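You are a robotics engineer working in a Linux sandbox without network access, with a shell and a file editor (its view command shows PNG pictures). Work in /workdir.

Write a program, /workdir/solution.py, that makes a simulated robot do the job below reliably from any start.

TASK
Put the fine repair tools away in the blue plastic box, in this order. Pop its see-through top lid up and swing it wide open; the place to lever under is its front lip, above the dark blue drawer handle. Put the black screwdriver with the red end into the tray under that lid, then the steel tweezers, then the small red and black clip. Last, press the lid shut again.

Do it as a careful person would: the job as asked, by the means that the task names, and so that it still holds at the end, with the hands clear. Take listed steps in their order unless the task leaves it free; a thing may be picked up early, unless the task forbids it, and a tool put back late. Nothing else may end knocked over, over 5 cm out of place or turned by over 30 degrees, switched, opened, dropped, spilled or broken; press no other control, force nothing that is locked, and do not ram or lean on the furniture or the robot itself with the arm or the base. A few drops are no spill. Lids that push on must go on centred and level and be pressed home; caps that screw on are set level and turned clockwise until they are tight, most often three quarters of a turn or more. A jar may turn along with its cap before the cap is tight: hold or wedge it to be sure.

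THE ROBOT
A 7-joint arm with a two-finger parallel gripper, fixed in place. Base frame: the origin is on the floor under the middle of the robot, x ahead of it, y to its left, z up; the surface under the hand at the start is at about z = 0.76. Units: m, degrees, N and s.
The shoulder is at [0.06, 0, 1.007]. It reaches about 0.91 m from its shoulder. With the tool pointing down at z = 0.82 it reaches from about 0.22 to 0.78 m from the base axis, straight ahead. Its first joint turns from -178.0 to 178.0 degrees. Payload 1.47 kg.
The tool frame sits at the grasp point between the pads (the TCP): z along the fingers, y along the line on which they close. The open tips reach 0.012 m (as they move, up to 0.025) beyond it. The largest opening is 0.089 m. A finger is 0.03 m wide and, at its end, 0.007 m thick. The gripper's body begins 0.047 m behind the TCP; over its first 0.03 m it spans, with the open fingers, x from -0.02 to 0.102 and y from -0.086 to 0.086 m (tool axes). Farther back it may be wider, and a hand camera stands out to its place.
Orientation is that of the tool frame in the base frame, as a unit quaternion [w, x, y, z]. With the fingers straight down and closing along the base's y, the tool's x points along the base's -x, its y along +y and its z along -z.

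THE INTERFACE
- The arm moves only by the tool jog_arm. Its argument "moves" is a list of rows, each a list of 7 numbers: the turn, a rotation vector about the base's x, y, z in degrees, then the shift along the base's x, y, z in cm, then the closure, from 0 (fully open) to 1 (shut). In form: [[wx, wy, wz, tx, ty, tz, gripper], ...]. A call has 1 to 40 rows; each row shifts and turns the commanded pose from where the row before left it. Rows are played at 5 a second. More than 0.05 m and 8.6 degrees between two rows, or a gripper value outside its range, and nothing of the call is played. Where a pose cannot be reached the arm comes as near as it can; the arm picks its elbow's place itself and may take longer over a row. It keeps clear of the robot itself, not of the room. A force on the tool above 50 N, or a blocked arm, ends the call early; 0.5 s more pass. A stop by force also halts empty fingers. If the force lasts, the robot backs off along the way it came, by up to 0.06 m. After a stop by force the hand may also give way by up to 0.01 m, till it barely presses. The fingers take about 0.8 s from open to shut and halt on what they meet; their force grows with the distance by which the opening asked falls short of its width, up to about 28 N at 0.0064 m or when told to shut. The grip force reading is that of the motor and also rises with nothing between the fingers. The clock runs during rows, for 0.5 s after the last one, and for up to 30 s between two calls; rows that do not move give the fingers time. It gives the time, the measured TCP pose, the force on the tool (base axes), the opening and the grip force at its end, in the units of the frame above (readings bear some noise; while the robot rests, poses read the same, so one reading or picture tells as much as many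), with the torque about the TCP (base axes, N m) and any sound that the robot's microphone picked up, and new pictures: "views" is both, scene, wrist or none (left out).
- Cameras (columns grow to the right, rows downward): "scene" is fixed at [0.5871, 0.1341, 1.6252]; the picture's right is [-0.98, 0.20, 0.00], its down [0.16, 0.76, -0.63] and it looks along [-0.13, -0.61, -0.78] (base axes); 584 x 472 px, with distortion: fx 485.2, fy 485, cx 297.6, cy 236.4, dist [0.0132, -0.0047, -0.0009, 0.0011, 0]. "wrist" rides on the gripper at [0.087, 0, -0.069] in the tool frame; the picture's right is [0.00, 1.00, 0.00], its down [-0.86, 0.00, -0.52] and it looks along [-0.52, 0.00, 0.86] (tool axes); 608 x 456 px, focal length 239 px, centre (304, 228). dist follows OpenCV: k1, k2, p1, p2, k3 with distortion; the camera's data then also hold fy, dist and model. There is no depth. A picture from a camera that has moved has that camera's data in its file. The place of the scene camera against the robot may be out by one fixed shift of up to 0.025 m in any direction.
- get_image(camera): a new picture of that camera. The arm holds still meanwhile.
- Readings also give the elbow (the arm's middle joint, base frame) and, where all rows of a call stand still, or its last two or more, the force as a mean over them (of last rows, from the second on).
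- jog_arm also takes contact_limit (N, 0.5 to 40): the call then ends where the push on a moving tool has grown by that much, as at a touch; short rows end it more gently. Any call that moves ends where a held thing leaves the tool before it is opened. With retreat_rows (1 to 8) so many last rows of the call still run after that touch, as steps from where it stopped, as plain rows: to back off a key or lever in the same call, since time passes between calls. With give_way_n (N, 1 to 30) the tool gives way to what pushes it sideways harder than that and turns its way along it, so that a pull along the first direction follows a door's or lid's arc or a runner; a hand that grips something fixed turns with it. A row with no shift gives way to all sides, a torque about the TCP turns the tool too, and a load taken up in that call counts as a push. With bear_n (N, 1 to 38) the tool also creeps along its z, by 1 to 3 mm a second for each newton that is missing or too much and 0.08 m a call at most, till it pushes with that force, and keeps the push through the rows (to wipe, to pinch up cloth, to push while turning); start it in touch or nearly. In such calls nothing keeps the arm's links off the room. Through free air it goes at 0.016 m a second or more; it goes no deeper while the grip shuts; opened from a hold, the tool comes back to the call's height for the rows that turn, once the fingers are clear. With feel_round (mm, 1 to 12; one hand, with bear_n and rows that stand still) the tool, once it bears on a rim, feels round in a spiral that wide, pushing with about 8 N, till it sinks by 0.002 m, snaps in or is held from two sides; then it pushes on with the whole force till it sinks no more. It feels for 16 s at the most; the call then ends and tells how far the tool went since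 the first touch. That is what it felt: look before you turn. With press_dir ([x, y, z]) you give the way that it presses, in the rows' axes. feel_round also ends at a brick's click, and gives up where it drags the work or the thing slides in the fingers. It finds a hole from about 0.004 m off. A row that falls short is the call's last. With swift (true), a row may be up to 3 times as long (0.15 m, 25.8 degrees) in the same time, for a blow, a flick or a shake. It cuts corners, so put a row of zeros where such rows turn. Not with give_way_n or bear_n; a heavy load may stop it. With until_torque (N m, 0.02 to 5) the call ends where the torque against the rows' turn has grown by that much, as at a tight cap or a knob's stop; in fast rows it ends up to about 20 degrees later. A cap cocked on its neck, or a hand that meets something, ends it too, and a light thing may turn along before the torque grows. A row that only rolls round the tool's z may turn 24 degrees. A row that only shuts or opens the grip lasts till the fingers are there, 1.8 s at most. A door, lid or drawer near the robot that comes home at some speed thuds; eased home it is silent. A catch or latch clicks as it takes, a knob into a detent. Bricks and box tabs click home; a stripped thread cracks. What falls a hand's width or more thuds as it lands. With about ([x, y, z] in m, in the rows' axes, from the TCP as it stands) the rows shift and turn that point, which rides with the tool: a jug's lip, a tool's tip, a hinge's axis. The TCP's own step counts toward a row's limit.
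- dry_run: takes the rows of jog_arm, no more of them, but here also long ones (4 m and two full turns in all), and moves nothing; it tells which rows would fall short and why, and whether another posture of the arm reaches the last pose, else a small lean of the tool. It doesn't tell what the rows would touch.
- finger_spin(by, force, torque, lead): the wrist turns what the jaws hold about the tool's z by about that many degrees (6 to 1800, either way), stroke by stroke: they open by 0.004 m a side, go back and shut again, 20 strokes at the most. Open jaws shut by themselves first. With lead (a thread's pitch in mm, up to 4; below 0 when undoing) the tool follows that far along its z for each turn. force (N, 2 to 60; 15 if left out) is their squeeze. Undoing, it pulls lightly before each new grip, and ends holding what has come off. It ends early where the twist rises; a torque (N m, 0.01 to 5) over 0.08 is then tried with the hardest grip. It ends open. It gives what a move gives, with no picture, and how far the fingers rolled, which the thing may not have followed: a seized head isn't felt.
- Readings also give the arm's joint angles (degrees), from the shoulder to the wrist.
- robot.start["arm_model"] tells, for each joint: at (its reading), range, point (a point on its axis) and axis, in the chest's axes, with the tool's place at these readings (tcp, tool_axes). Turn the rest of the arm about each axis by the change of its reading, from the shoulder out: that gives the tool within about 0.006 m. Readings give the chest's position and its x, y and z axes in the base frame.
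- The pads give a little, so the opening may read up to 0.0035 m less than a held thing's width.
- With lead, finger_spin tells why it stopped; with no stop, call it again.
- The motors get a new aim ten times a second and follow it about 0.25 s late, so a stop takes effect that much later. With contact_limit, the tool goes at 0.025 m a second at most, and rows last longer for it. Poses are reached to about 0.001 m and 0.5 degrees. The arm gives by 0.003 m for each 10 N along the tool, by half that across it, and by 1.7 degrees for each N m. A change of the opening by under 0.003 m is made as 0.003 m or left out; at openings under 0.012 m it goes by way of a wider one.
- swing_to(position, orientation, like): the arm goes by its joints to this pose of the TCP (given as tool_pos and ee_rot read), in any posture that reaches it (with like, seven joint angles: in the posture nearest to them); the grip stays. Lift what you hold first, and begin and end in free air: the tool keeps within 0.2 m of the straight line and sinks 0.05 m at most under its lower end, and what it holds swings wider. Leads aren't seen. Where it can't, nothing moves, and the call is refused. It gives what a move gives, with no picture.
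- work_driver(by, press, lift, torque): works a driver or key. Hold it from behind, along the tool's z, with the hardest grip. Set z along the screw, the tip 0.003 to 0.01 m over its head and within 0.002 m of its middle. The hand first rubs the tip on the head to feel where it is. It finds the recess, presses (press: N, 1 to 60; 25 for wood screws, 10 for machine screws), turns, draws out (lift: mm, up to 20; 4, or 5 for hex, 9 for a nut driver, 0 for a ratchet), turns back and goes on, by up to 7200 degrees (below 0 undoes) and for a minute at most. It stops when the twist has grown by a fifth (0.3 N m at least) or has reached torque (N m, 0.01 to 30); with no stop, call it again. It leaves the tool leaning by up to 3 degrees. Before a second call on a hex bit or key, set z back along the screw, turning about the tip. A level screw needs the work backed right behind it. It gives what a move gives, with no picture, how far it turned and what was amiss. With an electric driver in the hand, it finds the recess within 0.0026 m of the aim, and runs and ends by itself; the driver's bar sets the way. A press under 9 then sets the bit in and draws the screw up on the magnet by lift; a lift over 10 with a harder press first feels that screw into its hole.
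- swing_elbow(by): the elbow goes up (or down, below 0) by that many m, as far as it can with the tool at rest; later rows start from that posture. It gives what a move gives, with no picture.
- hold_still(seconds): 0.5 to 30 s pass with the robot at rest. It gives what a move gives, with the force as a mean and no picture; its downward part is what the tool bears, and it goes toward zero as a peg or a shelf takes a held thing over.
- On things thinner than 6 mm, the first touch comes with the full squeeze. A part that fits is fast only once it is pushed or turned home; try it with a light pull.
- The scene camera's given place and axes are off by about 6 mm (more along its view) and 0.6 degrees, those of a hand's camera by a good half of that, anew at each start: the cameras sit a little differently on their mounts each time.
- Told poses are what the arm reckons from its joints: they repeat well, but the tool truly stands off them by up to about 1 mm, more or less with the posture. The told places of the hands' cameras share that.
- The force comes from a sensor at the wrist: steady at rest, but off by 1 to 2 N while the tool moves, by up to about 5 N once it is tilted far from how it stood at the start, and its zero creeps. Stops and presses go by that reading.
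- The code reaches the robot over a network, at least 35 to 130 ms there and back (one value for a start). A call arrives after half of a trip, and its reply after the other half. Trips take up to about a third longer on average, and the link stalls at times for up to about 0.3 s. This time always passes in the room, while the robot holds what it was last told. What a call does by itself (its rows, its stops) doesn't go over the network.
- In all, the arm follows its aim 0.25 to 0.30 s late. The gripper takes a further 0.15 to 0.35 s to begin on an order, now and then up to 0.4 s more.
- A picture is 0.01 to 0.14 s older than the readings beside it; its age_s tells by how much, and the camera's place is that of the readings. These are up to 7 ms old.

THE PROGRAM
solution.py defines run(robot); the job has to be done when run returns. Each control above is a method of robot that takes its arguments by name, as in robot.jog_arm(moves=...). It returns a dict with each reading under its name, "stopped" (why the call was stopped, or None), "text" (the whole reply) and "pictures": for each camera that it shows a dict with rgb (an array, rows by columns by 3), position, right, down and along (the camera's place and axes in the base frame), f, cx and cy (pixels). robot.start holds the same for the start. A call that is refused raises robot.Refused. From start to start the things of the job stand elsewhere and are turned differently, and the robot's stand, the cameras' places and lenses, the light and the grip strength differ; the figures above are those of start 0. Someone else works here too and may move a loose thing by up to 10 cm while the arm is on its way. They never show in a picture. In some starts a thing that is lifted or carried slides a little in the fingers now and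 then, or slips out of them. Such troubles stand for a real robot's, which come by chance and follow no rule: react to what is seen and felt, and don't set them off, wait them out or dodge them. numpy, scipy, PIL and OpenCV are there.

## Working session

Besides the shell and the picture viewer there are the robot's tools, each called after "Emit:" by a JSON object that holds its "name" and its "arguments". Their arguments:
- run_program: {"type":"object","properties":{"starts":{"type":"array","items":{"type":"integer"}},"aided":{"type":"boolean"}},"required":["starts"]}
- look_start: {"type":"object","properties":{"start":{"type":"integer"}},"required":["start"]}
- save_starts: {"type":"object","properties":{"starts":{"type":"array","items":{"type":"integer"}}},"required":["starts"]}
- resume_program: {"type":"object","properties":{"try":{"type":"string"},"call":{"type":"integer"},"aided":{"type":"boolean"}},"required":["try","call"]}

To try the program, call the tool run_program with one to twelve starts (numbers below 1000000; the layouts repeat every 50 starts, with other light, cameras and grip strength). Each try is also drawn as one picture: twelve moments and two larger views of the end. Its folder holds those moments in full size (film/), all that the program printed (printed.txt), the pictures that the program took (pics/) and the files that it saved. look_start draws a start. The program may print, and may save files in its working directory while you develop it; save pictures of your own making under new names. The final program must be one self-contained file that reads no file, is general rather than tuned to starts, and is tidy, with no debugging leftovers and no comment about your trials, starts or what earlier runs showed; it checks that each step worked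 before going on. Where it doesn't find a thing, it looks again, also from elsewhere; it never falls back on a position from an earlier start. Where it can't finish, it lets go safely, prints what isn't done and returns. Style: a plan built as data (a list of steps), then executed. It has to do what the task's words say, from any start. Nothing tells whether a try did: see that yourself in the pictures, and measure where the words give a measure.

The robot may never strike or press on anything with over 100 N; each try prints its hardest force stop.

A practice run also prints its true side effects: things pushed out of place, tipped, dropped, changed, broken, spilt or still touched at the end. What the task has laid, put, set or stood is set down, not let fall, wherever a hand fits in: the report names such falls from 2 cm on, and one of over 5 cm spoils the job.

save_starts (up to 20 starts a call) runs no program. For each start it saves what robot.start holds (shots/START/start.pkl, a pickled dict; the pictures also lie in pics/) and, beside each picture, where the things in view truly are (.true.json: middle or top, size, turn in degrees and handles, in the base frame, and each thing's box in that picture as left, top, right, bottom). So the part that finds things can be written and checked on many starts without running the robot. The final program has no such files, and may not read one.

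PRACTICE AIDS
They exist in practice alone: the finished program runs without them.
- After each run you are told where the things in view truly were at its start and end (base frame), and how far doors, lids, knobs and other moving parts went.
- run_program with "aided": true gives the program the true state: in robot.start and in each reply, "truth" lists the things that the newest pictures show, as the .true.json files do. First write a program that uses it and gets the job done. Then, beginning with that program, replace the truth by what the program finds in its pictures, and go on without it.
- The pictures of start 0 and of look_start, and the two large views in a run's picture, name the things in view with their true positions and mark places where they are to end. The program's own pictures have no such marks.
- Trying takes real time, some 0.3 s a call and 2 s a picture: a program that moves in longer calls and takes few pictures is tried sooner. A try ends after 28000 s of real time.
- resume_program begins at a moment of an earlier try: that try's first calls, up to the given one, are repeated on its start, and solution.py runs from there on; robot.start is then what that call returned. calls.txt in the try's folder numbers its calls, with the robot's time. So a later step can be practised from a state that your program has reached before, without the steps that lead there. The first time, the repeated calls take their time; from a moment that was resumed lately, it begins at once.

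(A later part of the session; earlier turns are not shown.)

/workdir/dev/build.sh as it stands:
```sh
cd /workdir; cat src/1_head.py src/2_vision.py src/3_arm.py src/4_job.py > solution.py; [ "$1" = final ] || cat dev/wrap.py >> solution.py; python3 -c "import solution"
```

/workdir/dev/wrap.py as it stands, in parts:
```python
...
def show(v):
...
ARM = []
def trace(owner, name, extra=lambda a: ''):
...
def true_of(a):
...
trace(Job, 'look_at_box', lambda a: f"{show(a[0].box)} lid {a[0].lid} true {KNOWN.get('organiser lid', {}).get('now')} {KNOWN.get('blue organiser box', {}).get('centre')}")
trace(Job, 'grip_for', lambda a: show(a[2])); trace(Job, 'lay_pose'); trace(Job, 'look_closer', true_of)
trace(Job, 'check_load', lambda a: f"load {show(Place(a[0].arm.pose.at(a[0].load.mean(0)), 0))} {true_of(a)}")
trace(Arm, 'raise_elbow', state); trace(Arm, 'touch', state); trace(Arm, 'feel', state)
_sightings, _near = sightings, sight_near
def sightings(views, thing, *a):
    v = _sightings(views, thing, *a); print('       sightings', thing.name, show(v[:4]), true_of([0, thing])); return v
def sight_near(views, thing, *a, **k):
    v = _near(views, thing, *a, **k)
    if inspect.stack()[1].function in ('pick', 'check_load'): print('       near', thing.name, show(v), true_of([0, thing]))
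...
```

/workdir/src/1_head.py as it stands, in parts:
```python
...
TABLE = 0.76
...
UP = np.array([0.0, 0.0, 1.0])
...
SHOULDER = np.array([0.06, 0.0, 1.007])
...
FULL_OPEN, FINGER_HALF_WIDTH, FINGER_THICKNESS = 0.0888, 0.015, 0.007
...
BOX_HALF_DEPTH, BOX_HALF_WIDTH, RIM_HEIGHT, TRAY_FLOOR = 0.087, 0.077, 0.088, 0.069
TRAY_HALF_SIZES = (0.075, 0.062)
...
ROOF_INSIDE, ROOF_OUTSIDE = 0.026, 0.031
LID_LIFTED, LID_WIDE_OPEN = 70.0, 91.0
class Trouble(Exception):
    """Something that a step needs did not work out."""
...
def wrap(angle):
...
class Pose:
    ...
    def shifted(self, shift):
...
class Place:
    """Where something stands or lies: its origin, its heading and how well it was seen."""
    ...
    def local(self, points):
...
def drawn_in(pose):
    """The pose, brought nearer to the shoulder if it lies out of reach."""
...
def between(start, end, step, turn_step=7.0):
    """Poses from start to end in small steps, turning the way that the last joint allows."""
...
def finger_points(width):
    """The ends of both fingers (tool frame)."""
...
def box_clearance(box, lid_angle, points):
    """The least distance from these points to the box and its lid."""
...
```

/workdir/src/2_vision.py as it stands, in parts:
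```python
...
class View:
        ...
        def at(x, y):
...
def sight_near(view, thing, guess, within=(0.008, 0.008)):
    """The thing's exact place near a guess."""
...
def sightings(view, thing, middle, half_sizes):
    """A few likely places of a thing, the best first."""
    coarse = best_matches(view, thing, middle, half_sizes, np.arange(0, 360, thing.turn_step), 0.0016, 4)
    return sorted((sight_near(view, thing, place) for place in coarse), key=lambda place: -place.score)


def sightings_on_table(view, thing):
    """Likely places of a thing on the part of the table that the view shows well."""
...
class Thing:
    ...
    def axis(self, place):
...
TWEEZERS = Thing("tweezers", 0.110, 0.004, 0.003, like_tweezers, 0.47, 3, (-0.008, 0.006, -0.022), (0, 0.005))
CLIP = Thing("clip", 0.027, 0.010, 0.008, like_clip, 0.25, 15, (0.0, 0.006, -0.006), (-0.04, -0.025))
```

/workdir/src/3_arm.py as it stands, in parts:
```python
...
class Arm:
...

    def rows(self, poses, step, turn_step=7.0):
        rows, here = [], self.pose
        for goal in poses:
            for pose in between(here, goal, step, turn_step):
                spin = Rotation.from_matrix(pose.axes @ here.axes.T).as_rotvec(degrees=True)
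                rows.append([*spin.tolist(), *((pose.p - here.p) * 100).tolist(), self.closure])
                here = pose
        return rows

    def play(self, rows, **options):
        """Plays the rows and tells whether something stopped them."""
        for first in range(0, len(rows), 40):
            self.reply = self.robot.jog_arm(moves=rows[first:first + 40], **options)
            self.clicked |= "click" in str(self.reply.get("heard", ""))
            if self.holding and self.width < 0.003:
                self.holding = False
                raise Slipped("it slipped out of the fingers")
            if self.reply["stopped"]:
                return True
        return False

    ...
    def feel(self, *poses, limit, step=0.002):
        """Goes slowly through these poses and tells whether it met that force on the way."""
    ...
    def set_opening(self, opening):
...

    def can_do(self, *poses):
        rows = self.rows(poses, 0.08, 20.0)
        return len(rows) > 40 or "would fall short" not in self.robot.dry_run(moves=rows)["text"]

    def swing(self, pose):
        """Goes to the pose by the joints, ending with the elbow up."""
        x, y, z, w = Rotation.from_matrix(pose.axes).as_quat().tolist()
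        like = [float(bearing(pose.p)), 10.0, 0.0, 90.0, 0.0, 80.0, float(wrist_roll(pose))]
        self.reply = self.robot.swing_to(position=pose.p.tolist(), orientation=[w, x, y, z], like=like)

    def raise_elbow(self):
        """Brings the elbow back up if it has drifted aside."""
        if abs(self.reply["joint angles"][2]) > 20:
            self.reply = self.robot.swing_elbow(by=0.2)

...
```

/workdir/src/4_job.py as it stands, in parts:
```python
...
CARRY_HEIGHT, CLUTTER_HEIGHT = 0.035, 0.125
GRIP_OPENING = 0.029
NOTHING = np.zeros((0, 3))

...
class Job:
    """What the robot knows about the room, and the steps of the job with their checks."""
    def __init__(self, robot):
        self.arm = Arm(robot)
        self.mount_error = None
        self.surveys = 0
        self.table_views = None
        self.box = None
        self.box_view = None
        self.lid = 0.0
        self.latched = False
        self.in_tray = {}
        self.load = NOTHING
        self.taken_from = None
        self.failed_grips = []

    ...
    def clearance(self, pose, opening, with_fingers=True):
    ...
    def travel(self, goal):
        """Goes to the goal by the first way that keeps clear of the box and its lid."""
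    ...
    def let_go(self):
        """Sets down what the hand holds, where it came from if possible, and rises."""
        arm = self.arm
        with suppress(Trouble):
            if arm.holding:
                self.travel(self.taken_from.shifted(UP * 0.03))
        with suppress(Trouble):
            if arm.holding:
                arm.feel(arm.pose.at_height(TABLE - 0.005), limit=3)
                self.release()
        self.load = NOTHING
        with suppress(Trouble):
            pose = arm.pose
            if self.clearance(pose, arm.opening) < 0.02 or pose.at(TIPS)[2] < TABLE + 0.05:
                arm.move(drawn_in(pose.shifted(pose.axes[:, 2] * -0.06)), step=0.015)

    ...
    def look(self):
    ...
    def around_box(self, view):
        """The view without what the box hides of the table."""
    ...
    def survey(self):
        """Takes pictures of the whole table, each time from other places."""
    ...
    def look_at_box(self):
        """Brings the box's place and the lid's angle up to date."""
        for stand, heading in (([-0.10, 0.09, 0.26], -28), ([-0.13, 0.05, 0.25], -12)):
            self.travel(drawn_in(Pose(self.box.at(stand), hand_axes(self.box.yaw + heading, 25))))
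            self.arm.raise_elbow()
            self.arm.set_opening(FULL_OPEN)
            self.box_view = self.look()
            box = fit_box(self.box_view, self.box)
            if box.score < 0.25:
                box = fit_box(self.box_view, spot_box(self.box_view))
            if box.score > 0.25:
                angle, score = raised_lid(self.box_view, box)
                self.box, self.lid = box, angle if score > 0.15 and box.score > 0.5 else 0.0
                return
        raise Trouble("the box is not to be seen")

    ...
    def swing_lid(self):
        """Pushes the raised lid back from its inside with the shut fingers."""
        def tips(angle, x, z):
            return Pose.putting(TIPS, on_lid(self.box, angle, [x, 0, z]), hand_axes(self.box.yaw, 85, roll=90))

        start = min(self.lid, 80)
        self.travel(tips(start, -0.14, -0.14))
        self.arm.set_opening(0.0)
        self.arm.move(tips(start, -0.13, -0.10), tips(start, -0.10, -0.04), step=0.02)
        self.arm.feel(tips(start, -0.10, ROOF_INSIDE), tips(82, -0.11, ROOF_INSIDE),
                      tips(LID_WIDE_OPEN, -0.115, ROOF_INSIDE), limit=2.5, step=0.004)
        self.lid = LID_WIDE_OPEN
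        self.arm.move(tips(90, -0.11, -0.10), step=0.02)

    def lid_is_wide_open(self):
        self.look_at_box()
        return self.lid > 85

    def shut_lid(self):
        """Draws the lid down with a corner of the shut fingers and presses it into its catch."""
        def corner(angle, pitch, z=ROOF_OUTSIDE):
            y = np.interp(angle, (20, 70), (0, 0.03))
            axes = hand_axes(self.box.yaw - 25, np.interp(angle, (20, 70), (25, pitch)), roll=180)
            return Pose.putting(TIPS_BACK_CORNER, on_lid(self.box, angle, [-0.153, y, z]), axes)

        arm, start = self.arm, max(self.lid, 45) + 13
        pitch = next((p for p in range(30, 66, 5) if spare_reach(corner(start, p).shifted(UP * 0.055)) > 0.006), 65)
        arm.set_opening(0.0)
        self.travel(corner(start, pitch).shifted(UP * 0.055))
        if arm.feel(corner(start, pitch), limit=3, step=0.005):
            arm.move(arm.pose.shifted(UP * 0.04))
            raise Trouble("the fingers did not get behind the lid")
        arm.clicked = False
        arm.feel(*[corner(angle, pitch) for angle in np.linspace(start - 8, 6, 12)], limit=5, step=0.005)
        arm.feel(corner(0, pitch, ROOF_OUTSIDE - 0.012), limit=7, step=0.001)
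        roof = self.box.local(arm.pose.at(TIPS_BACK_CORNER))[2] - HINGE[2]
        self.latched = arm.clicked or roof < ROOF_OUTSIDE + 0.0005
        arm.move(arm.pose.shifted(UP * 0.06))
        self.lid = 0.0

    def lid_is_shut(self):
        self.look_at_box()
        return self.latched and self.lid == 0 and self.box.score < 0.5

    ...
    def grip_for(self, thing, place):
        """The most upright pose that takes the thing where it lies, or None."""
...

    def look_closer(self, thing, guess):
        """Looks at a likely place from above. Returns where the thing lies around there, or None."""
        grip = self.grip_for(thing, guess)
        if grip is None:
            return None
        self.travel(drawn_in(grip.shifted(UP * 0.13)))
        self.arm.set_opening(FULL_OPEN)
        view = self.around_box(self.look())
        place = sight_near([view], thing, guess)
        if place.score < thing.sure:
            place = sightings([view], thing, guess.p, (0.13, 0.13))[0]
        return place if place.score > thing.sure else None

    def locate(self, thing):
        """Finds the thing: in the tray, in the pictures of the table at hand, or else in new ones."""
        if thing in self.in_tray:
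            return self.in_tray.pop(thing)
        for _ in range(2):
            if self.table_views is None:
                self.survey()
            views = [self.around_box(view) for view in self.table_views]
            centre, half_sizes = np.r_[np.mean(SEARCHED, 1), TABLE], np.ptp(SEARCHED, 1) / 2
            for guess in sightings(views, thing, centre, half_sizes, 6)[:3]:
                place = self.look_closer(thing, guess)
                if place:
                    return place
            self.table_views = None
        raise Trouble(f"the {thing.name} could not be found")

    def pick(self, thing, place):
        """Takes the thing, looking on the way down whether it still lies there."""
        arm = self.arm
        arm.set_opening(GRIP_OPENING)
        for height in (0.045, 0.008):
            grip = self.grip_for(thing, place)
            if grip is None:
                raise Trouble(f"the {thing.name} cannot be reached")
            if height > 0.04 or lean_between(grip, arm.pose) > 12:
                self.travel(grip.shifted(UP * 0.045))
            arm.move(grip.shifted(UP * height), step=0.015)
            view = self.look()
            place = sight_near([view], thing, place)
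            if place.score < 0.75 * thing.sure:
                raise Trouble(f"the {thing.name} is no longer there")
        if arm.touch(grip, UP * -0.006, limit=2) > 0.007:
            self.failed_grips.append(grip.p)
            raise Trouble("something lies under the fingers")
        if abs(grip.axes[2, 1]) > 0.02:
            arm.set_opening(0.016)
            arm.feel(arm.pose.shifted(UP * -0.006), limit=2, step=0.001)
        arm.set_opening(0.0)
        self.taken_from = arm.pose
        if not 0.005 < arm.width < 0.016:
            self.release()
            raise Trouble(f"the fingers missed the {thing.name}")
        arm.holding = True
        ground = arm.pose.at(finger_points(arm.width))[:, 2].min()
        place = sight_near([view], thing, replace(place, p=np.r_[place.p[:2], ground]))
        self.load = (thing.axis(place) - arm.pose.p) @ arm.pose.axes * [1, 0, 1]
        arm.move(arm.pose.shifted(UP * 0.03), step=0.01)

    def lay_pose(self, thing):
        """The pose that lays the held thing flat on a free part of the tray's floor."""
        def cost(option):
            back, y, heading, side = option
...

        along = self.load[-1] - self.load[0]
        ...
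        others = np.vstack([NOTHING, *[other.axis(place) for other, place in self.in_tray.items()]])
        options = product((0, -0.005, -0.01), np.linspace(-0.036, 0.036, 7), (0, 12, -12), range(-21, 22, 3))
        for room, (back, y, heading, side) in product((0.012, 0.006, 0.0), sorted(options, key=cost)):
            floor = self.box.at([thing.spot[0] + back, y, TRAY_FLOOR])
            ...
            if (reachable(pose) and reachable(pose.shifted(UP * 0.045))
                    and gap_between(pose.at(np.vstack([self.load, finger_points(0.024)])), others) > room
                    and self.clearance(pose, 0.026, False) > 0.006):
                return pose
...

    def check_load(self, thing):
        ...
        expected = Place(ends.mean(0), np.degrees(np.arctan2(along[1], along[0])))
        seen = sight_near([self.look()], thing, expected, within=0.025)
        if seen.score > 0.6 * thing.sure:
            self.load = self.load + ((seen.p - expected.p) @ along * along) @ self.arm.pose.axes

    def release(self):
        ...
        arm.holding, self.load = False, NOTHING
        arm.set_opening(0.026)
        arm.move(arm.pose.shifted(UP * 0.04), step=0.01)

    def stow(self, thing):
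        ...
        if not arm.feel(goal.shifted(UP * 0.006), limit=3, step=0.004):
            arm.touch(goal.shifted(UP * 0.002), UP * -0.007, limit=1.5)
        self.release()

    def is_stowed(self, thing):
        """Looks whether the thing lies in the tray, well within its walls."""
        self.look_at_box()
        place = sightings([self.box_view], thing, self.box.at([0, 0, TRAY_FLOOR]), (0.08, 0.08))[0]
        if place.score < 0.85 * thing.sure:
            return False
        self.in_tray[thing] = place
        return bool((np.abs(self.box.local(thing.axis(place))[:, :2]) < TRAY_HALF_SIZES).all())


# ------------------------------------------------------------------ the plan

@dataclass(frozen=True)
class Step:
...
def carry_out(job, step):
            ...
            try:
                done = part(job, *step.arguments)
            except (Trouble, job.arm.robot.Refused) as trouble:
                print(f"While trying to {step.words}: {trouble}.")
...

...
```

```bash
cd /workdir && python3 - <<'E'
p='src/3_arm.py'; s=open(p).read()
s=s.replace('''    def rows(self, poses, step, turn_step=7.0):
        rows, here = [], self.pose
        for goal in poses:
            for pose in between(here, goal, step, turn_step):''','''    def call(self, control, **arguments):
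        try:
            self.reply = control(**arguments)
        except self.robot.Refused as refusal:
            raise Trouble(f"the robot refused a move ({refusal})") from refusal

    def rows(self, poses, step):
        rows, here = [], self.pose
        for goal in poses:
            for pose in between(here, goal, step):''')
s=s.replace("self.reply = self.robot.jog_arm(moves=rows[first:first + 40], **options)","self.call(self.robot.jog_arm, moves=rows[first:first + 40], **options)")
a=s.index('    def can_do'); b=s.index('    def swing'); s=s[:a]+s[b:]
s=s.replace("self.reply = self.robot.swing_to(position=","self.call(self.robot.swing_to, position=").replace("self.reply = self.robot.swing_elbow(by=0.2)","self.call(self.robot.swing_elbow, by=0.2)")
open(p,'w').write(s)

p='src/4_job.py'; s=open(p).read()
def rep(a,b):
    global s
    assert s.count(a)==1,(a,s.count(a)); s=s.replace(a,b)
rep("GRIP_OPENING = 0.029\n","GRIP_OPENING, RELEASE_OPENING = 0.029, 0.022\n")
rep("        self.latched = False\n","        self.swung = self.latched = False\n")
rep("        self.in_tray = {}\n","        self.in_tray = {}\n        self.last_laid = None\n")
rep("angle if score > 0.15 and box.score > 0.5 else 0.0","angle if score + box.score > 0.75 else 0.0")
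rep('''        self.arm.feel(tips(start, -0.10, ROOF_INSIDE), tips(82, -0.11, ROOF_INSIDE),
                      tips(LID_WIDE_OPEN, -0.115, ROOF_INSIDE), limit=2.5, step=0.004)
''','''        self.swung = not self.arm.feel(tips(start, -0.10, ROOF_INSIDE), tips(82, -0.11, ROOF_INSIDE),
                                       tips(LID_WIDE_OPEN, -0.115, ROOF_INSIDE), limit=2.5, step=0.004)
''')
rep("        return self.lid > 85\n","        return self.swung and self.lid > 80\n")
rep("arm, start = self.arm, max(self.lid, 45) + 13","arm, start = self.arm, np.clip(self.lid + 20, 60, LID_WIDE_OPEN + 13)")
rep('''        if arm.feel(corner(start, pitch), limit=3, step=0.005):
''','''        arm.feel(corner(start, pitch), limit=3, step=0.005)
        if np.linalg.norm(arm.pose.p - corner(start, pitch).p) > 0.012:
''')
rep("self.latched and self.lid == 0 and self.box.score < 0.5","self.latched and self.lid == 0")
a=s.index('    def look_closer'); b=s.index('    def pick')
s=s[:a]+'''    def look_closer(self, thing, guess):
        """Looks at a likely place from above. Returns where the thing lies around there, or None."""
        self.travel(drawn_in(self.grip_for(thing, guess).shifted(UP * 0.13)))
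        self.arm.set_opening(FULL_OPEN)
        view = self.around_box(self.look())
        place = sight_near(view, thing, guess)
        if place.score > max(0.5 * thing.sure, min(thing.sure, 2 * thing.sure - guess.score)):
            return place
        place = sightings(view, thing, guess, (0.13, 0.13))[0]
        return place if place.score > thing.sure else None

    def locate(self, thing):
        """Finds the thing: on the tray, in the pictures of the table at hand, or else in new ones."""
        if thing in self.in_tray:
            return self.in_tray.pop(thing)
        for _ in range(2):
            if self.table_views is None:
                self.survey()
            guesses = [place for view in self.table_views for place in sightings_on_table(self.around_box(view), thing)]
            tried = []
            for guess in sorted(guesses, key=lambda guess: -guess.score):
                is_new = all(np.linalg.norm(guess.p - other.p) > 0.03 for other in tried)
                if is_new and len(tried) < 3 and guess.score > 0.4 * thing.sure and self.grip_for(thing, guess):
                    tried.append(guess)
                    place = self.look_closer(thing, guess)
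                    if place:
                        return place
            self.table_views = None
        raise Trouble(f"the {thing.name} could not be found")

'''+s[b:]
rep('''sight_near([view], thing, place)
            if place.score < 0.75 * thing.sure:''','''sight_near(view, thing, place)
            if place.score < 0.4 * thing.sure:''')
rep("sight_near([view], thing, replace(","sight_near(view, thing, replace(")
rep("np.linspace(-0.036, 0.036, 7), (0, 12, -12)","np.linspace(-0.035, 0.035, 15), (0, 12, -12)")
rep("finger_points(0.024)])), others) > room","finger_points(RELEASE_OPENING)])), others) > room")
rep("self.clearance(pose, 0.026, False) > 0.006","self.clearance(pose, RELEASE_OPENING, False) > 0.004")
rep("product((0.012, 0.006, 0.0), sorted","product((0.010, 0.006, 0.0), sorted")
rep('''sight_near([self.look()], thing, expected, within=0.025)
        if seen.score > 0.6 * thing.sure:''','''sight_near(self.look(), thing, expected, within=(0.02, 0.003))
        if seen.score > 0.3 * thing.sure:''')
rep("arm.set_opening(0.026)","arm.set_opening(RELEASE_OPENING)")
rep('''limit=1.5)
        self.release()
''','''limit=1.5)
        self.release()
        self.last_laid = thing
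''')
rep('''        arm = self.arm
        self.pick(thing, self.locate(thing))''','''        arm, self.last_laid = self.arm, None
        self.pick(thing, self.locate(thing))''')
a=s.index('    def is_stowed'); b=s.index('# ------------------------------------------------------------------ the plan')
s=s[:a]+'''    def is_stowed(self, thing):
        """Looks whether the thing lies in the tray, within its walls."""
        self.look_at_box()
        floor = replace(self.box, p=self.box.at([0, 0, TRAY_FLOOR]))
        for place in sightings(self.box_view, thing, floor, TRAY_HALF_SIZES):
            inside = (np.abs(floor.local(thing.axis(place))[:, :2]) < TRAY_HALF_SIZES).all()
            if place.score > thing.sure * (0.3 if inside and self.last_laid is thing else 0.85):
                self.in_tray[thing] = place
                return inside
        return False


'''+s[b:]
rep("except (Trouble, job.arm.robot.Refused) as trouble:","except Trouble as trouble:")
open(p,'w').write(s)

p='dev/wrap.py'; s=open(p).read()
s=s.replace("trace(Job, 'grip_for', lambda a: show(a[2])); ","trace(Job, 'pick', lambda a: show(a[0].taken_from) + ' w' + str(ARM[0].width)); ")
s=s.replace("""    v = _sightings(views, thing, *a); print('       sightings', thing.name, show(v[:4]), true_of([0, thing])); return v""","""    v = _sightings(views, thing, *a)
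    if inspect.stack()[1].function != 'sightings_on_table': print('       sightings', thing.name, show(v[:2]), true_of([0, thing]))
    return v""")
s=s.replace("trace(Job, 'look_closer', true_of)","trace(Job, 'look_closer', lambda a: 'guess ' + show(a[2]) + ' ' + true_of(a))")
s=s.replace("trace(Arm, 'raise_elbow', state); ","")
open(p,'w').write(s)
E
sh dev/build.sh; cat > dev/mc.py <<'E'
import sys; sys.path.insert(0,'/workdir')
exec(''.join(open(f'/workdir/src/{f}').read() for f in ('1_head.py','2_vision.py','3_arm.py','4_job.py')))
class R: start={}
rng=np.random.default_rng(int(sys.argv[1]))
bad=[];N=0
while N<int(sys.argv[2]):
    j=Job(R); j.box=Place(np.array([rng.choice([.525,.575]),rng.choice([-.42,-.47,-.52,-.57]),TABLE]),0); j.lid=91
    thing=[TWEEZERS,CLIP][rng.integers(2)]
    p=Place(np.array([rng.uniform(.17,.62),rng.uniform(-.70,-.03),TABLE]),rng.uniform(-180,180))
    c=box_clearance(j.box,0,thing.axis(p))
    if c<0.008: continue
    N+=1
    if j.grip_for(thing,p) is None: bad.append((thing.name,j.box.local(p.p)[:2].round(3).tolist(),round(p.yaw),'gap',round(c,3),p.p[:2].round(2).tolist(),'r',round(np.linalg.norm((p.p-SHOULDER)[:2]),2)))
print(len(bad),'of',N)
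for b in bad: print(b)
E
time python3 dev/mc.py 1 400
```

```text
13 of 400
('clip', [-0.113, -0.059], 104, 'gap', np.float64(0.019), [0.41, -0.48], 'r', np.float64(0.59))
('clip', [-0.067, -0.092], -5, 'gap', np.float64(0.014), [0.51, -0.51], 'r', np.float64(0.68))
('clip', [0.042, -0.202], 118, 'gap', np.float64(0.113), [0.62, -0.67], 'r', np.float64(0.87))
('clip', [0.032, -0.125], -23, 'gap', np.float64(0.043), [0.61, -0.7], 'r', np.float64(0.88))
('clip', [0.017, -0.217], 132, 'gap', np.float64(0.13), [0.59, -0.69], 'r', np.float64(0.87))
('tweezers', [0.014, -0.126], -21, 'gap', np.float64(0.029), [0.59, -0.6], 'r', np.float64(0.8))
('clip', [-0.106, -0.079], 92, 'gap', np.float64(0.015), [0.47, -0.6], 'r', np.float64(0.73))
('tweezers', [-0.021, -0.131], 7, 'gap', np.float64(0.047), [0.55, -0.65], 'r', np.float64(0.82))
('clip', [-0.034, -0.126], -46, 'gap', np.float64(0.039), [0.54, -0.65], 'r', np.float64(0.81))
('clip', [-0.031, -0.135], 36, 'gap', np.float64(0.05), [0.49, -0.66], 'r', np.float64(0.79))
('clip', [-0.044, -0.163], -100, 'gap', np.float64(0.073), [0.53, -0.68], 'r', np.float64(0.83))
('clip', [0.023, -0.202], 49, 'gap', np.float64(0.114), [0.6, -0.67], 'r', np.float64(0.86))
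('clip', [-0.032, 0.099], 3, 'gap', np.float64(0.022), [0.49, -0.42], 'r', np.float64(0.6))
real	1m47.904s
user	1m47.656s
sys	0m0.087s
```

Emit:
{"name": "run_program", "arguments": {"starts": [7,14,20,23,25,26,37,13,29,39], "aided": true}}

```text
start 7: the program ran to its end; ended at 336 s after 120 calls; force stops 0; side effects: none; picture: runs/012_start7/film.png
truly, at the start (base frame, m): organiser lid middle [0.574, -0.52, 0.871], turned to -0.0 degrees (shut 0.0, open 95.0); precision screwdriver middle [0.787, -0.205, 0.767], turned 55.0 degrees; steel tweezers middle [0.375, -0.439, 0.76], turned -50.0 degrees; red clip middle [0.495, -0.284, 0.765], turned 98.0 degrees
truly, at the end (base frame, m): organiser lid middle [0.574, -0.52, 0.871], turned to -0.0 degrees (shut 0.0, open 95.0); precision screwdriver middle [0.576, -0.486, 0.834], turned 0.0 degrees; organiser top tray top [0.575, -0.52, 0.829], turned -92.0 degrees; steel tweezers middle [0.569, -0.516, 0.83], turned -180.0 degrees; red clip middle [0.528, -0.552, 0.835], turned 1.0 degrees; tweezer leg middle [0.566, -0.516, 0.834], turned to -0.0 degrees (shut 0.0, open 4.0); blue organiser box middle [0.575, -0.52, 0.804], turned -90.0 degrees; organiser drawer middle [0.57, -0.521, 0.784], slid to 0.0 (shut 0.0, open 0.117); loose phone speaker middle [0.35, -0.2, 0.762], turned -90.0 degrees; black test lead middle [0.734, -0.335, 0.765]; red test lead middle [0.762, -0.414, 0.764]; yellow box lid middle [0.75, -0.596, 0.799], turned to -0.0 degrees (shut 0.0, open 110.0); short pry tool middle [0.767, -0.347, 0.764], turned -29.0 degrees; yellow parts box middle [0.75, -0.596, 0.778], turned -113.0 degrees; smart watch middle [0.45, -0.75, 0.765], turned -90.0 degrees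; inner tail strap middle [0.483, -0.75, 0.761], turned to 0.0 degrees (shut 0.0, open 80.0)
truly, parts that move: organiser lid turns from 0 (shut) to 95 (open) degrees: -0 at the start, -0 to 90.1 on the way, -0 at the end; tweezer leg turns from 0 (shut) to 4 (open) degrees: -0 at the start, -0 to 0.1 on the way, -0 at the end; organiser drawer slides from 0 (shut) to 117 (open) mm: 0 at the start, 0 to 0 on the way, 0 at the end; outer buckle strap turns from 0 (shut) to 80 (open) degrees: -0 at the start, -0 to -0 on the way, -0 at the end; inner buckle strap turns from 0 (shut) to 80 (open) degrees: 0 at the start, 0 to 0 on the way, 0 at the end; inner tail strap turns from 0 (shut) to 80 (open) degrees: 0 at the start, 0 to 0 on the way, 0 at the end; outer tail strap turns from 0 (shut) to 80 (open) degrees: -0 at the start, -0 to -0 on the way, -0 at the end; yellow box lid turns from 0 (shut) to 110 (open) degrees: -0 at the start, -0 to -0 on the way, -0 at the end

start 14: the program ran to its end; ended at 398 s after 150 calls; force stops 0; side effects: none; picture: runs/012_start14/film.png
truly, at the start (base frame, m): organiser lid middle [0.574, -0.57, 0.871], turned to -0.0 degrees (shut 0.0, open 95.0); precision screwdriver middle [0.787, -0.255, 0.767], turned 55.0 degrees; organiser top tray top [0.575, -0.57, 0.829], turned -92.0 degrees; steel tweezers middle [0.352, -0.514, 0.76], turned -117.0 degrees; red clip middle [0.384, -0.447, 0.765], turned -158.0 degrees
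truly, at the end (base frame, m): organiser lid middle [0.573, -0.57, 0.871], turned to -0.0 degrees (shut 0.0, open 95.0); precision screwdriver middle [0.575, -0.534, 0.834], turned 0.0 degrees; organiser top tray top [0.574, -0.57, 0.829], turned -92.0 degrees; steel tweezers middle [0.574, -0.569, 0.83], turned 2.0 degrees; red clip middle [0.536, -0.605, 0.835], turned -180.0 degrees; tweezer leg middle [0.577, -0.569, 0.834], turned to -0.0 degrees (shut 0.0, open 4.0); sim tray middle [0.528, -0.539, 0.772], turned -117.0 degrees; blue organiser box middle [0.574, -0.57, 0.804], turned -90.0 degrees; organiser drawer middle [0.57, -0.57, 0.784], slid to 0.0 (shut 0.0, open 0.117); loose phone speaker middle [0.35, -0.25, 0.762], turned -90.0 degrees; black test lead middle [0.734, -0.385, 0.765]; red test lead middle [0.762, -0.464, 0.764]; yellow box lid middle [0.75, -0.646, 0.799], turned to -0.0 degrees (shut 0.0, open 110.0); short pry tool middle [0.767, -0.397, 0.764], turned -29.0 degrees; yellow parts box middle [0.75, -0.646, 0.778], turned -113.0 degrees; smart watch middle [0.45, -0.8, 0.765], turned -90.0 degrees
truly, parts that move: organiser lid turns from 0 (shut) to 95 (open) degrees: -0 at the start, -0 to 90 on the way, -0 at the end; tweezer leg turns from 0 (shut) to 4 (open) degrees: -0 at the start, -0 to 0.2 on the way, -0 at the end; organiser drawer slides from 0 (shut) to 117 (open) mm: 0 at the start, 0 to 0 on the way, 0 at the end; outer buckle strap turns from 0 (shut) to 80 (open) degrees: -0 at the start, -0 to -0 on the way, -0 at the end; inner buckle strap turns from 0 (shut) to 80 (open) degrees: 0 at the start, 0 to 0 on the way, 0 at the end; inner tail strap turns from 0 (shut) to 80 (open) degrees: 0 at the start, 0 to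 0 on the way, 0 at the end; outer tail strap turns from 0 (shut) to 80 (open) degrees: -0 at the start, -0 to -0 on the way, -0 at the end; yellow box lid turns from 0 (shut) to 110 (open) degrees: -0 at the start, -0 to -0 on the way, -0 at the end

start 20: the program ran to its end; ended at 348 s after 119 calls; force stops 0; side effects: none; picture: runs/012_start20/film.png
truly, at the start (base frame, m): organiser lid middle [0.524, -0.52, 0.871], turned to -0.0 degrees (shut 0.0, open 95.0); precision screwdriver middle [0.737, -0.205, 0.767], turned 55.0 degrees; organiser top tray top [0.525, -0.52, 0.829], turned -92.0 degrees; steel tweezers middle [0.463, -0.371, 0.76], turned -136.0 degrees; red clip middle [0.208, -0.596, 0.765], turned -158.0 degrees
truly, at the end (base frame, m): organiser lid middle [0.524, -0.52, 0.871], turned to -0.0 degrees (shut 0.0, open 95.0); precision screwdriver middle [0.527, -0.485, 0.834], turned 1.0 degrees; steel tweezers middle [0.519, -0.515, 0.83], turned 0.0 degrees; red clip middle [0.486, -0.546, 0.835], turned -179.0 degrees; tweezer leg middle [0.522, -0.515, 0.834], turned to -0.0 degrees (shut 0.0, open 4.0); blue organiser box middle [0.525, -0.52, 0.804], turned -90.0 degrees; organiser drawer middle [0.521, -0.52, 0.784], slid to 0.0 (shut 0.0, open 0.117); loose phone speaker middle [0.3, -0.2, 0.762], turned -90.0 degrees; black test lead middle [0.684, -0.335, 0.765]; red test lead middle [0.712, -0.414, 0.764]; yellow box lid middle [0.7, -0.596, 0.799], turned to -0.0 degrees (shut 0.0, open 110.0); short pry tool middle [0.717, -0.347, 0.764], turned -29.0 degrees; yellow parts box middle [0.7, -0.596, 0.778], turned -113.0 degrees; smart watch middle [0.4, -0.75, 0.765], turned -90.0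 degrees; inner tail strap middle [0.433, -0.75, 0.761], turned to 0.0 degrees (shut 0.0, open 80.0); outer tail strap middle [0.458, -0.75, 0.761], turned to -0.0 degrees (shut 0.0, open 80.0)
truly, parts that move: organiser lid turns from 0 (shut) to 95 (open) degrees: -0 at the start, -0 to 90.1 on the way, -0 at the end; tweezer leg turns from 0 (shut) to 4 (open) degrees: -0 at the start, -0 to 0.1 on the way, -0 at the end; organiser drawer slides from 0 (shut) to 117 (open) mm: 0 at the start, 0 to 0 on the way, 0 at the end; outer buckle strap turns from 0 (shut) to 80 (open) degrees: -0 at the start, -0 to -0 on the way, -0 at the end; inner buckle strap turns from 0 (shut) to 80 (open) degrees: 0 at the start, 0 to 0 on the way, 0 at the end; inner tail strap turns from 0 (shut) to 80 (open) degrees: 0 at the start, 0 to 0 on the way, 0 at the end; outer tail strap turns from 0 (shut) to 80 (open) degrees: -0 at the start, -0 to -0 on the way, -0 at the end; yellow box lid turns from 0 (shut) to 110 (open) degrees: -0 at the start, -0 to -0 on the way, -0 at the end

start 23: the program ran to its end; ended at 544 s after 225 calls; force stops 0; side effects: none; picture: runs/012_start23/film.png
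truly, at the start (base frame, m): organiser lid middle [0.524, -0.47, 0.871], turned to -0.0 degrees (shut 0.0, open 95.0); precision screwdriver middle [0.737, -0.155, 0.767], turned 55.0 degrees; steel tweezers middle [0.383, -0.274, 0.76], turned 0.0 degrees; red clip middle [0.212, -0.103, 0.765], turned 31.0 degrees
truly, at the end (base frame, m): organiser lid middle [0.636, -0.47, 0.936], turned to 90.7 degrees (shut 0.0, open 95.0); precision screwdriver middle [0.527, -0.435, 0.834], turned 0.0 degrees; organiser top tray top [0.525, -0.47, 0.829], turned -92.0 degrees; steel tweezers middle [0.524, -0.463, 0.83], turned -1.0 degrees; red clip middle [0.212, -0.103, 0.765], turned 31.0 degrees; tweezer leg middle [0.527, -0.463, 0.834], turned to -0.0 degrees (shut 0.0, open 4.0); blue organiser box middle [0.525, -0.47, 0.804], turned -90.0 degrees; organiser drawer middle [0.52, -0.47, 0.784], slid to 0.0 (shut 0.0, open 0.117); loose phone speaker middle [0.3, -0.15, 0.762], turned -90.0 degrees; black test lead middle [0.684, -0.285, 0.765]; red test lead middle [0.712, -0.364, 0.764]; yellow box lid middle [0.7, -0.546, 0.799], turned to -0.0 degrees (shut 0.0, open 110.0); short pry tool middle [0.717, -0.297, 0.764], turned -29.0 degrees; yellow parts box middle [0.7, -0.546, 0.778], turned -113.0 degrees; smart watch middle [0.4, -0.7, 0.765], turned -90.0 degrees; inner tail strap middle [0.433, -0.7, 0.761], turned to 0.0 degrees (shut 0.0, open 80.0)
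truly, parts that move: organiser lid turns from 0 (shut) to 95 (open) degrees: -0 at the start, -0 to 90.7 on the way, 90.7 at the end; tweezer leg turns from 0 (shut) to 4 (open) degrees: -0 at the start, -0 to 0.1 on the way, -0 at the end; organiser drawer slides from 0 (shut) to 117 (open) mm: 0 at the start, 0 to 0 on the way, 0 at the end; outer buckle strap turns from 0 (shut) to 80 (open) degrees: -0 at the start, -0 to -0 on the way, -0 at the end; inner buckle strap turns from 0 (shut) to 80 (open) degrees: 0 at the start, 0 to 0 on the way, 0 at the end; inner tail strap turns from 0 (shut) to 80 (open) degrees: 0 at the start, 0 to 0 on the way, 0 at the end; outer tail strap turns from 0 (shut) to 80 (open) degrees: -0 at the start, -0 to -0 on the way, -0 at the end; yellow box lid turns from 0 (shut) to 110 (open) degrees: -0 at the start, -0 to -0 on the way, -0 at the end

start 25: the program ran to its end; ended at 344 s after 120 calls; force stops 0; side effects: none; picture: runs/012_start25/film.png
truly, at the start (base frame, m): organiser lid middle [0.524, -0.47, 0.871], turned to -0.0 degrees (shut 0.0, open 95.0); precision screwdriver middle [0.737, -0.155, 0.767], turned 55.0 degrees; organiser top tray top [0.525, -0.47, 0.829], turned -92.0 degrees; steel tweezers middle [0.502, -0.181, 0.76], turned 95.0 degrees; red clip middle [0.447, -0.295, 0.765], turned 83.0 degrees; tweezer leg middle [0.502, -0.178, 0.764], turned to -0.0 degrees (shut 0.0, open 4.0); loose phone speaker middle [0.3, -0.15, 0.762], turned -90.0 degrees; sim tray middle [0.479, -0.44, 0.772], turned -117.0 degrees; blue organiser box middle [0.525, -0.47, 0.804], turned -90.0 degrees
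truly, at the end (base frame, m): organiser lid middle [0.524, -0.47, 0.871], turned to -0.0 degrees (shut 0.0, open 95.0); precision screwdriver middle [0.524, -0.43, 0.834], turned 0.0 degrees; steel tweezers middle [0.519, -0.462, 0.83], turned 0.0 degrees; red clip middle [0.485, -0.492, 0.835], turned 180.0 degrees; tweezer leg middle [0.522, -0.462, 0.834], turned to -0.0 degrees (shut 0.0, open 4.0); sim tray middle [0.479, -0.439, 0.772], turned -117.0 degrees; blue organiser box middle [0.525, -0.47, 0.804], turned -90.0 degrees; organiser drawer middle [0.52, -0.47, 0.784], slid to 0.0 (shut 0.0, open 0.117); sim tray middle [0.487, -0.5, 0.772], turned -76.0 degrees; loose phone speaker middle [0.3, -0.15, 0.762], turned -90.0 degrees; black test lead middle [0.684, -0.285, 0.765]; red test lead middle [0.712, -0.364, 0.764]; yellow box lid middle [0.7, -0.546, 0.799], turned to -0.0 degrees (shut 0.0, open 110.0); short pry tool middle [0.717, -0.297, 0.764], turned -29.0 degrees; yellow parts box middle [0.7, -0.546, 0.778], turned -113.0 degrees; smart watch middle [0.4, -0.7, 0.765], turned -90.0 degrees
truly, parts that move: organiser lid turns from 0 (shut) to 95 (open) degrees: -0 at the start, -0 to 90.1 on the way, -0 at the end; tweezer leg turns from 0 (shut) to 4 (open) degrees: -0 at the start, -0 to -0 on the way, -0 at the end; organiser drawer slides from 0 (shut) to 117 (open) mm: 0 at the start, 0 to 0 on the way, 0 at the end; outer buckle strap turns from 0 (shut) to 80 (open) degrees: -0 at the start, -0 to -0 on the way, -0 at the end; inner buckle strap turns from 0 (shut) to 80 (open) degrees: 0 at the start, 0 to 0 on the way, 0 at the end; inner tail strap turns from 0 (shut) to 80 (open) degrees: 0 at the start, 0 to 0 on the way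, 0 at the end; outer tail strap turns from 0 (shut) to 80 (open) degrees: -0 at the start, -0 to -0 on the way, -0 at the end; yellow box lid turns from 0 (shut) to 110 (open) degrees: -0 at the start, -0 to -0 on the way, -0 at the end

start 26: the program ran to its end; ended at 328 s after 117 calls; force stops 0; side effects: none; picture: runs/012_start26/film.png
truly, at the start (base frame, m): organiser lid middle [0.524, -0.52, 0.871], turned to -0.0 degrees (shut 0.0, open 95.0); precision screwdriver middle [0.737, -0.205, 0.767], turned 55.0 degrees; organiser top tray top [0.525, -0.52, 0.829], turned -92.0 degrees; steel tweezers middle [0.498, -0.128, 0.76], turned 110.0 degrees; red clip middle [0.327, -0.33, 0.765], turned 32.0 degrees; loose phone speaker middle [0.3, -0.2, 0.762], turned -90.0 degrees; blue organiser box middle [0.525, -0.52, 0.804], turned -90.0 degrees; organiser drawer middle [0.52, -0.52, 0.784], slid to 0.0 (shut 0.0, open 0.117)
truly, at the end (base frame, m): organiser lid middle [0.524, -0.52, 0.871], turned to -0.0 degrees (shut 0.0, open 95.0); precision screwdriver middle [0.526, -0.488, 0.834], turned 1.0 degrees; organiser top tray top [0.525, -0.52, 0.829], turned -92.0 degrees; steel tweezers middle [0.525, -0.517, 0.83], turned 0.0 degrees; red clip middle [0.486, -0.551, 0.835], turned 0.0 degrees; tweezer leg middle [0.528, -0.517, 0.834], turned to -0.0 degrees (shut 0.0, open 4.0); blue organiser box middle [0.525, -0.52, 0.804], turned -90.0 degrees; organiser drawer middle [0.521, -0.52, 0.784], slid to 0.0 (shut 0.0, open 0.117); loose phone speaker middle [0.3, -0.2, 0.762], turned -90.0 degrees; black test lead middle [0.684, -0.335, 0.765]; red test lead middle [0.712, -0.414, 0.764]; yellow box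 lid middle [0.7, -0.596, 0.799], turned to -0.0 degrees (shut 0.0, open 110.0); short pry tool middle [0.717, -0.347, 0.764], turned -29.0 degrees; yellow parts box middle [0.7, -0.596, 0.778], turned -113.0 degrees; smart watch middle [0.4, -0.75, 0.765], turned -90.0 degrees; inner tail strap middle [0.433, -0.75, 0.761], turned to 0.0 degrees (shut 0.0, open 80.0)
truly, parts that move: organiser lid turns from 0 (shut) to 95 (open) degrees: -0 at the start, -0 to 90.7 on the way, -0 at the end; organiser drawer slides from 0 (shut) to 117 (open) mm: 0 at the start, 0 to 0 on the way, 0 at the end; tweezer leg turns from 0 (shut) to 4 (open) degrees: -0 at the start, -0 to -0 on the way, -0 at the end; outer buckle strap turns from 0 (shut) to 80 (open) degrees: -0 at the start, -0 to -0 on the way, -0 at the end; inner buckle strap turns from 0 (shut) to 80 (open) degrees: 0 at the start, 0 to 0 on the way, 0 at the end; inner tail strap turns from 0 (shut) to 80 (open) degrees: 0 at the start, 0 to 0 on the way, 0 at the end; outer tail strap turns from 0 (shut) to 80 (open) degrees: -0 at the start, -0 to -0 on the way, -0 at the end; yellow box lid turns from 0 (shut) to 110 (open) degrees: -0 at the start, -0 to -0 on the way, -0 at the end

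start 37: the program ran to its end; ended at 415 s after 151 calls; force stops 0; side effects: none; picture: runs/012_start37/film.png
truly, at the start (base frame, m): organiser lid middle [0.574, -0.57, 0.871], turned to -0.0 degrees (shut 0.0, open 95.0); precision screwdriver middle [0.787, -0.255, 0.767], turned 55.0 degrees; organiser top tray top [0.575, -0.57, 0.829], turned -92.0 degrees; red clip middle [0.396, -0.593, 0.765], turned -159.0 degrees; loose phone speaker middle [0.35, -0.25, 0.762], turned -90.0 degrees; tweezer leg middle [0.415, -0.198, 0.764], turned to -0.0 degrees (shut 0.0, open 4.0)
truly, at the end (base frame, m): organiser lid middle [0.574, -0.57, 0.871], turned to -0.0 degrees (shut 0.0, open 95.0); precision screwdriver middle [0.576, -0.533, 0.834], turned 0.0 degrees; organiser top tray top [0.575, -0.57, 0.829], turned -92.0 degrees; steel tweezers middle [0.576, -0.571, 0.83], turned 1.0 degrees; red clip middle [0.536, -0.605, 0.835], turned 180.0 degrees; tweezer leg middle [0.579, -0.571, 0.834], turned to -0.0 degrees (shut 0.0, open 4.0); blue organiser box middle [0.575, -0.57, 0.804], turned -90.0 degrees; organiser drawer middle [0.571, -0.57, 0.784], slid to 0.0 (shut 0.0, open 0.117); loose phone speaker middle [0.35, -0.25, 0.762], turned -90.0 degrees; black test lead middle [0.734, -0.385, 0.765]; red test lead middle [0.762, -0.464, 0.764]; yellow box lid middle [0.75, -0.646, 0.799], turned to -0.0 degrees (shut 0.0, open 110.0); short pry tool middle [0.767, -0.397, 0.764], turned -29.0 degrees; yellow parts box middle [0.75, -0.646, 0.778], turned -113.0 degrees; smart watch middle [0.45, -0.8, 0.765], turned -90.0 degrees; inner tail strap middle [0.483, -0.8, 0.761], turned to 0.0 degrees (shut 0.0, open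 80.0)
truly, parts that move: organiser lid turns from 0 (shut) to 95 (open) degrees: -0 at the start, -0 to 90.5 on the way, -0 at the end; tweezer leg turns from 0 (shut) to 4 (open) degrees: -0 at the start, -0 to -0 on the way, -0 at the end; organiser drawer slides from 0 (shut) to 117 (open) mm: 0 at the start, 0 to 0 on the way, 0 at the end; outer buckle strap turns from 0 (shut) to 80 (open) degrees: -0 at the start, -0 to -0 on the way, -0 at the end; inner buckle strap turns from 0 (shut) to 80 (open) degrees: 0 at the start, 0 to 0 on the way, 0 at the end; inner tail strap turns from 0 (shut) to 80 (open) degrees: 0 at the start, 0 to 0 on the way, 0 at the end; outer tail strap turns from 0 (shut) to 80 (open) degrees: -0 at the start, -0 to -0 on the way, -0 at the end; yellow box lid turns from 0 (shut) to 110 (open) degrees: -0 at the start, -0 to -0 on the way, -0 at the end

start 13: the program ran to its end; ended at 337 s after 119 calls; force stops 0; side effects: none; picture: runs/012_start13/film.png
truly, at the start (base frame, m): organiser lid middle [0.524, -0.52, 0.871], turned to -0.0 degrees (shut 0.0, open 95.0); precision screwdriver middle [0.737, -0.205, 0.767], turned 55.0 degrees; organiser top tray top [0.525, -0.52, 0.829], turned -92.0 degrees; red clip middle [0.353, -0.38, 0.765], turned 6.0 degrees; loose phone speaker middle [0.3, -0.2, 0.762], turned -90.0 degrees
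truly, at the end (base frame, m): organiser lid middle [0.524, -0.52, 0.871], turned to -0.0 degrees (shut 0.0, open 95.0); precision screwdriver middle [0.528, -0.486, 0.834], turned 0.0 degrees; organiser top tray top [0.525, -0.52, 0.829], turned -92.0 degrees; steel tweezers middle [0.526, -0.516, 0.83], turned 0.0 degrees; red clip middle [0.485, -0.545, 0.835], turned 0.0 degrees; tweezer leg middle [0.528, -0.516, 0.834], turned to -0.0 degrees (shut 0.0, open 4.0); sim tray middle [0.479, -0.49, 0.772], turned -117.0 degrees; blue organiser box middle [0.525, -0.52, 0.804], turned -90.0 degrees; organiser drawer middle [0.521, -0.52, 0.784], slid to 0.0 (shut 0.0, open 0.117); loose phone speaker middle [0.3, -0.2, 0.762], turned -90.0 degrees; black test lead middle [0.684, -0.335, 0.765]; red test lead middle [0.712, -0.414, 0.764]; yellow box lid middle [0.7, -0.596, 0.799], turned to -0.0 degrees (shut 0.0, open 110.0); short pry tool middle [0.717, -0.347, 0.764], turned -29.0 degrees; yellow parts box middle [0.7, -0.596, 0.778], turned -113.0 degrees; smart watch middle [0.4, -0.75, 0.765], turned -90.0 degrees
truly, parts that move: organiser lid turns from 0 (shut) to 95 (open) degrees: -0 at the start, -0 to 90.8 on the way, -0 at the end; tweezer leg turns from 0 (shut) to 4 (open) degrees: -0 at the start, -0 to 0.8 on the way, -0 at the end; organiser drawer slides from 0 (shut) to 117 (open) mm: 0 at the start, 0 to 0 on the way, 0 at the end; outer buckle strap turns from 0 (shut) to 80 (open) degrees: -0 at the start, -0 to -0 on the way, -0 at the end; inner buckle strap turns from 0 (shut) to 80 (open) degrees: 0 at the start, 0 to 0 on the way, 0 at the end; inner tail strap turns from 0 (shut) to 80 (open) degrees: 0 at the start, 0 to 0 on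 the way, 0 at the end; outer tail strap turns from 0 (shut) to 80 (open) degrees: -0 at the start, -0 to -0 on the way, -0 at the end; yellow box lid turns from 0 (shut) to 110 (open) degrees: -0 at the start, -0 to -0 on the way, -0 at the end

start 29: the program ran to its end; ended at 329 s after 117 calls; force stops 0; side effects: none; picture: runs/012_start29/film.png
truly, at the start (base frame, m): organiser lid middle [0.574, -0.47, 0.871], turned to -0.0 degrees (shut 0.0, open 95.0); precision screwdriver middle [0.787, -0.155, 0.767], turned 55.0 degrees; organiser top tray top [0.575, -0.47, 0.829], turned -92.0 degrees; red clip middle [0.342, -0.421, 0.765], turned -77.0 degrees
truly, at the end (base frame, m): organiser lid middle [0.573, -0.47, 0.871], turned to -0.0 degrees (shut 0.0, open 95.0); precision screwdriver middle [0.577, -0.436, 0.834], turned 0.0 degrees; organiser top tray top [0.574, -0.47, 0.829], turned -92.0 degrees; steel tweezers middle [0.572, -0.465, 0.83], turned 0.0 degrees; red clip middle [0.533, -0.495, 0.835], turned 180.0 degrees; tweezer leg middle [0.575, -0.465, 0.834], turned to -0.0 degrees (shut 0.0, open 4.0); blue organiser box middle [0.574, -0.47, 0.804], turned -90.0 degrees; organiser drawer middle [0.57, -0.47, 0.784], slid to 0.0 (shut 0.0, open 0.117); loose phone speaker middle [0.35, -0.15, 0.762], turned -90.0 degrees; black test lead middle [0.734, -0.285, 0.765]; red test lead middle [0.762, -0.364, 0.764]; yellow box lid middle [0.75, -0.546, 0.799], turned to -0.0 degrees (shut 0.0, open 110.0); short pry tool middle [0.767, -0.297, 0.764], turned -29.0 degrees; yellow parts box middle [0.75, -0.546, 0.778], turned -113.0 degrees; smart watch middle [0.45, -0.7, 0.765], turned -90.0 degrees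; inner tail strap middle [0.483, -0.7, 0.761], turned to 0.0 degrees (shut 0.0, open 80.0)
truly, parts that move: organiser lid turns from 0 (shut) to 95 (open) degrees: -0 at the start, -0 to 90 on the way, -0 at the end; tweezer leg turns from 0 (shut) to 4 (open) degrees: -0 at the start, -0 to 0.1 on the way, -0 at the end; organiser drawer slides from 0 (shut) to 117 (open) mm: 0 at the start, 0 to 0 on the way, 0 at the end; outer buckle strap turns from 0 (shut) to 80 (open) degrees: -0 at the start, -0 to -0 on the way, -0 at the end; inner buckle strap turns from 0 (shut) to 80 (open) degrees: 0 at the start, 0 to 0 on the way, 0 at the end; inner tail strap turns from 0 (shut) to 80 (open) degrees: 0 at the start, 0 to 0 on the way, 0 at the end; outer tail strap turns from 0 (shut) to 80 (open) degrees: -0 at the start, -0 to -0 on the way, -0 at the end; yellow box lid turns from 0 (shut) to 110 (open) degrees: -0 at the start, -0 to -0 on the way, -0 at the end

start 39: the program ran to its end; ended at 345 s after 118 calls; force stops 0; side effects: none; picture: runs/012_start39/film.png
truly, at the start (base frame, m): organiser lid middle [0.524, -0.57, 0.871], turned to -0.0 degrees (shut 0.0, open 95.0); precision screwdriver middle [0.737, -0.255, 0.767], turned 55.0 degrees; steel tweezers middle [0.427, -0.288, 0.76], turned -160.0 degrees; red clip middle [0.316, -0.65, 0.765], turned -85.0 degrees
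truly, at the end (base frame, m): organiser lid middle [0.524, -0.57, 0.871], turned to -0.0 degrees (shut 0.0, open 95.0); precision screwdriver middle [0.524, -0.532, 0.834], turned 0.0 degrees; steel tweezers middle [0.524, -0.564, 0.83], turned 0.0 degrees; red clip middle [0.483, -0.6, 0.835], turned -180.0 degrees; tweezer leg middle [0.527, -0.564, 0.834], turned to -0.0 degrees (shut 0.0, open 4.0); blue organiser box middle [0.525, -0.57, 0.804], turned -90.0 degrees; organiser drawer middle [0.52, -0.57, 0.784], slid to 0.0 (shut 0.0, open 0.117); loose phone speaker middle [0.3, -0.25, 0.762], turned -90.0 degrees; black test lead middle [0.684, -0.385, 0.765]; red test lead middle [0.712, -0.464, 0.764]; yellow box lid middle [0.7, -0.646, 0.799], turned to -0.0 degrees (shut 0.0, open 110.0); short pry tool middle [0.717, -0.397, 0.764], turned -29.0 degrees; yellow parts box middle [0.7, -0.646, 0.778], turned -113.0 degrees; smart watch middle [0.4, -0.8, 0.765], turned -90.0 degrees; inner tail strap middle [0.433, -0.8, 0.761], turned to 0.0 degrees (shut 0.0, open 80.0); outer tail strap middle [0.458, -0.8, 0.761], turned to -0.0 degrees (shut 0.0, open 80.0)
truly, parts that move: organiser lid turns from 0 (shut) to 95 (open) degrees: -0 at the start, -0 to 89.7 on the way, -0 at the end; tweezer leg turns from 0 (shut) to 4 (open) degrees: -0 at the start, -0 to 0.1 on the way, -0 at the end; organiser drawer slides from 0 (shut) to 117 (open) mm: 0 at the start, 0 to 0 on the way, 0 at the end; inner buckle strap turns from 0 (shut) to 80 (open) degrees: 0 at the start, 0 to 0 on the way, 0 at the end; inner tail strap turns from 0 (shut) to 80 (open) degrees: 0 at the start, 0 to 0 on the way, 0 at the end; outer tail strap turns from 0 (shut) to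 80 (open) degrees: -0 at the start, -0 to -0 on the way, -0 at the end; outer buckle strap turns from 0 (shut) to 80 (open) degrees: -0 at the start, -0 to -0 on the way, -0 at the end; yellow box lid turns from 0 (shut) to 110 (open) degrees: -0 at the start, -0 to -0 on the way, -0 at the end
```

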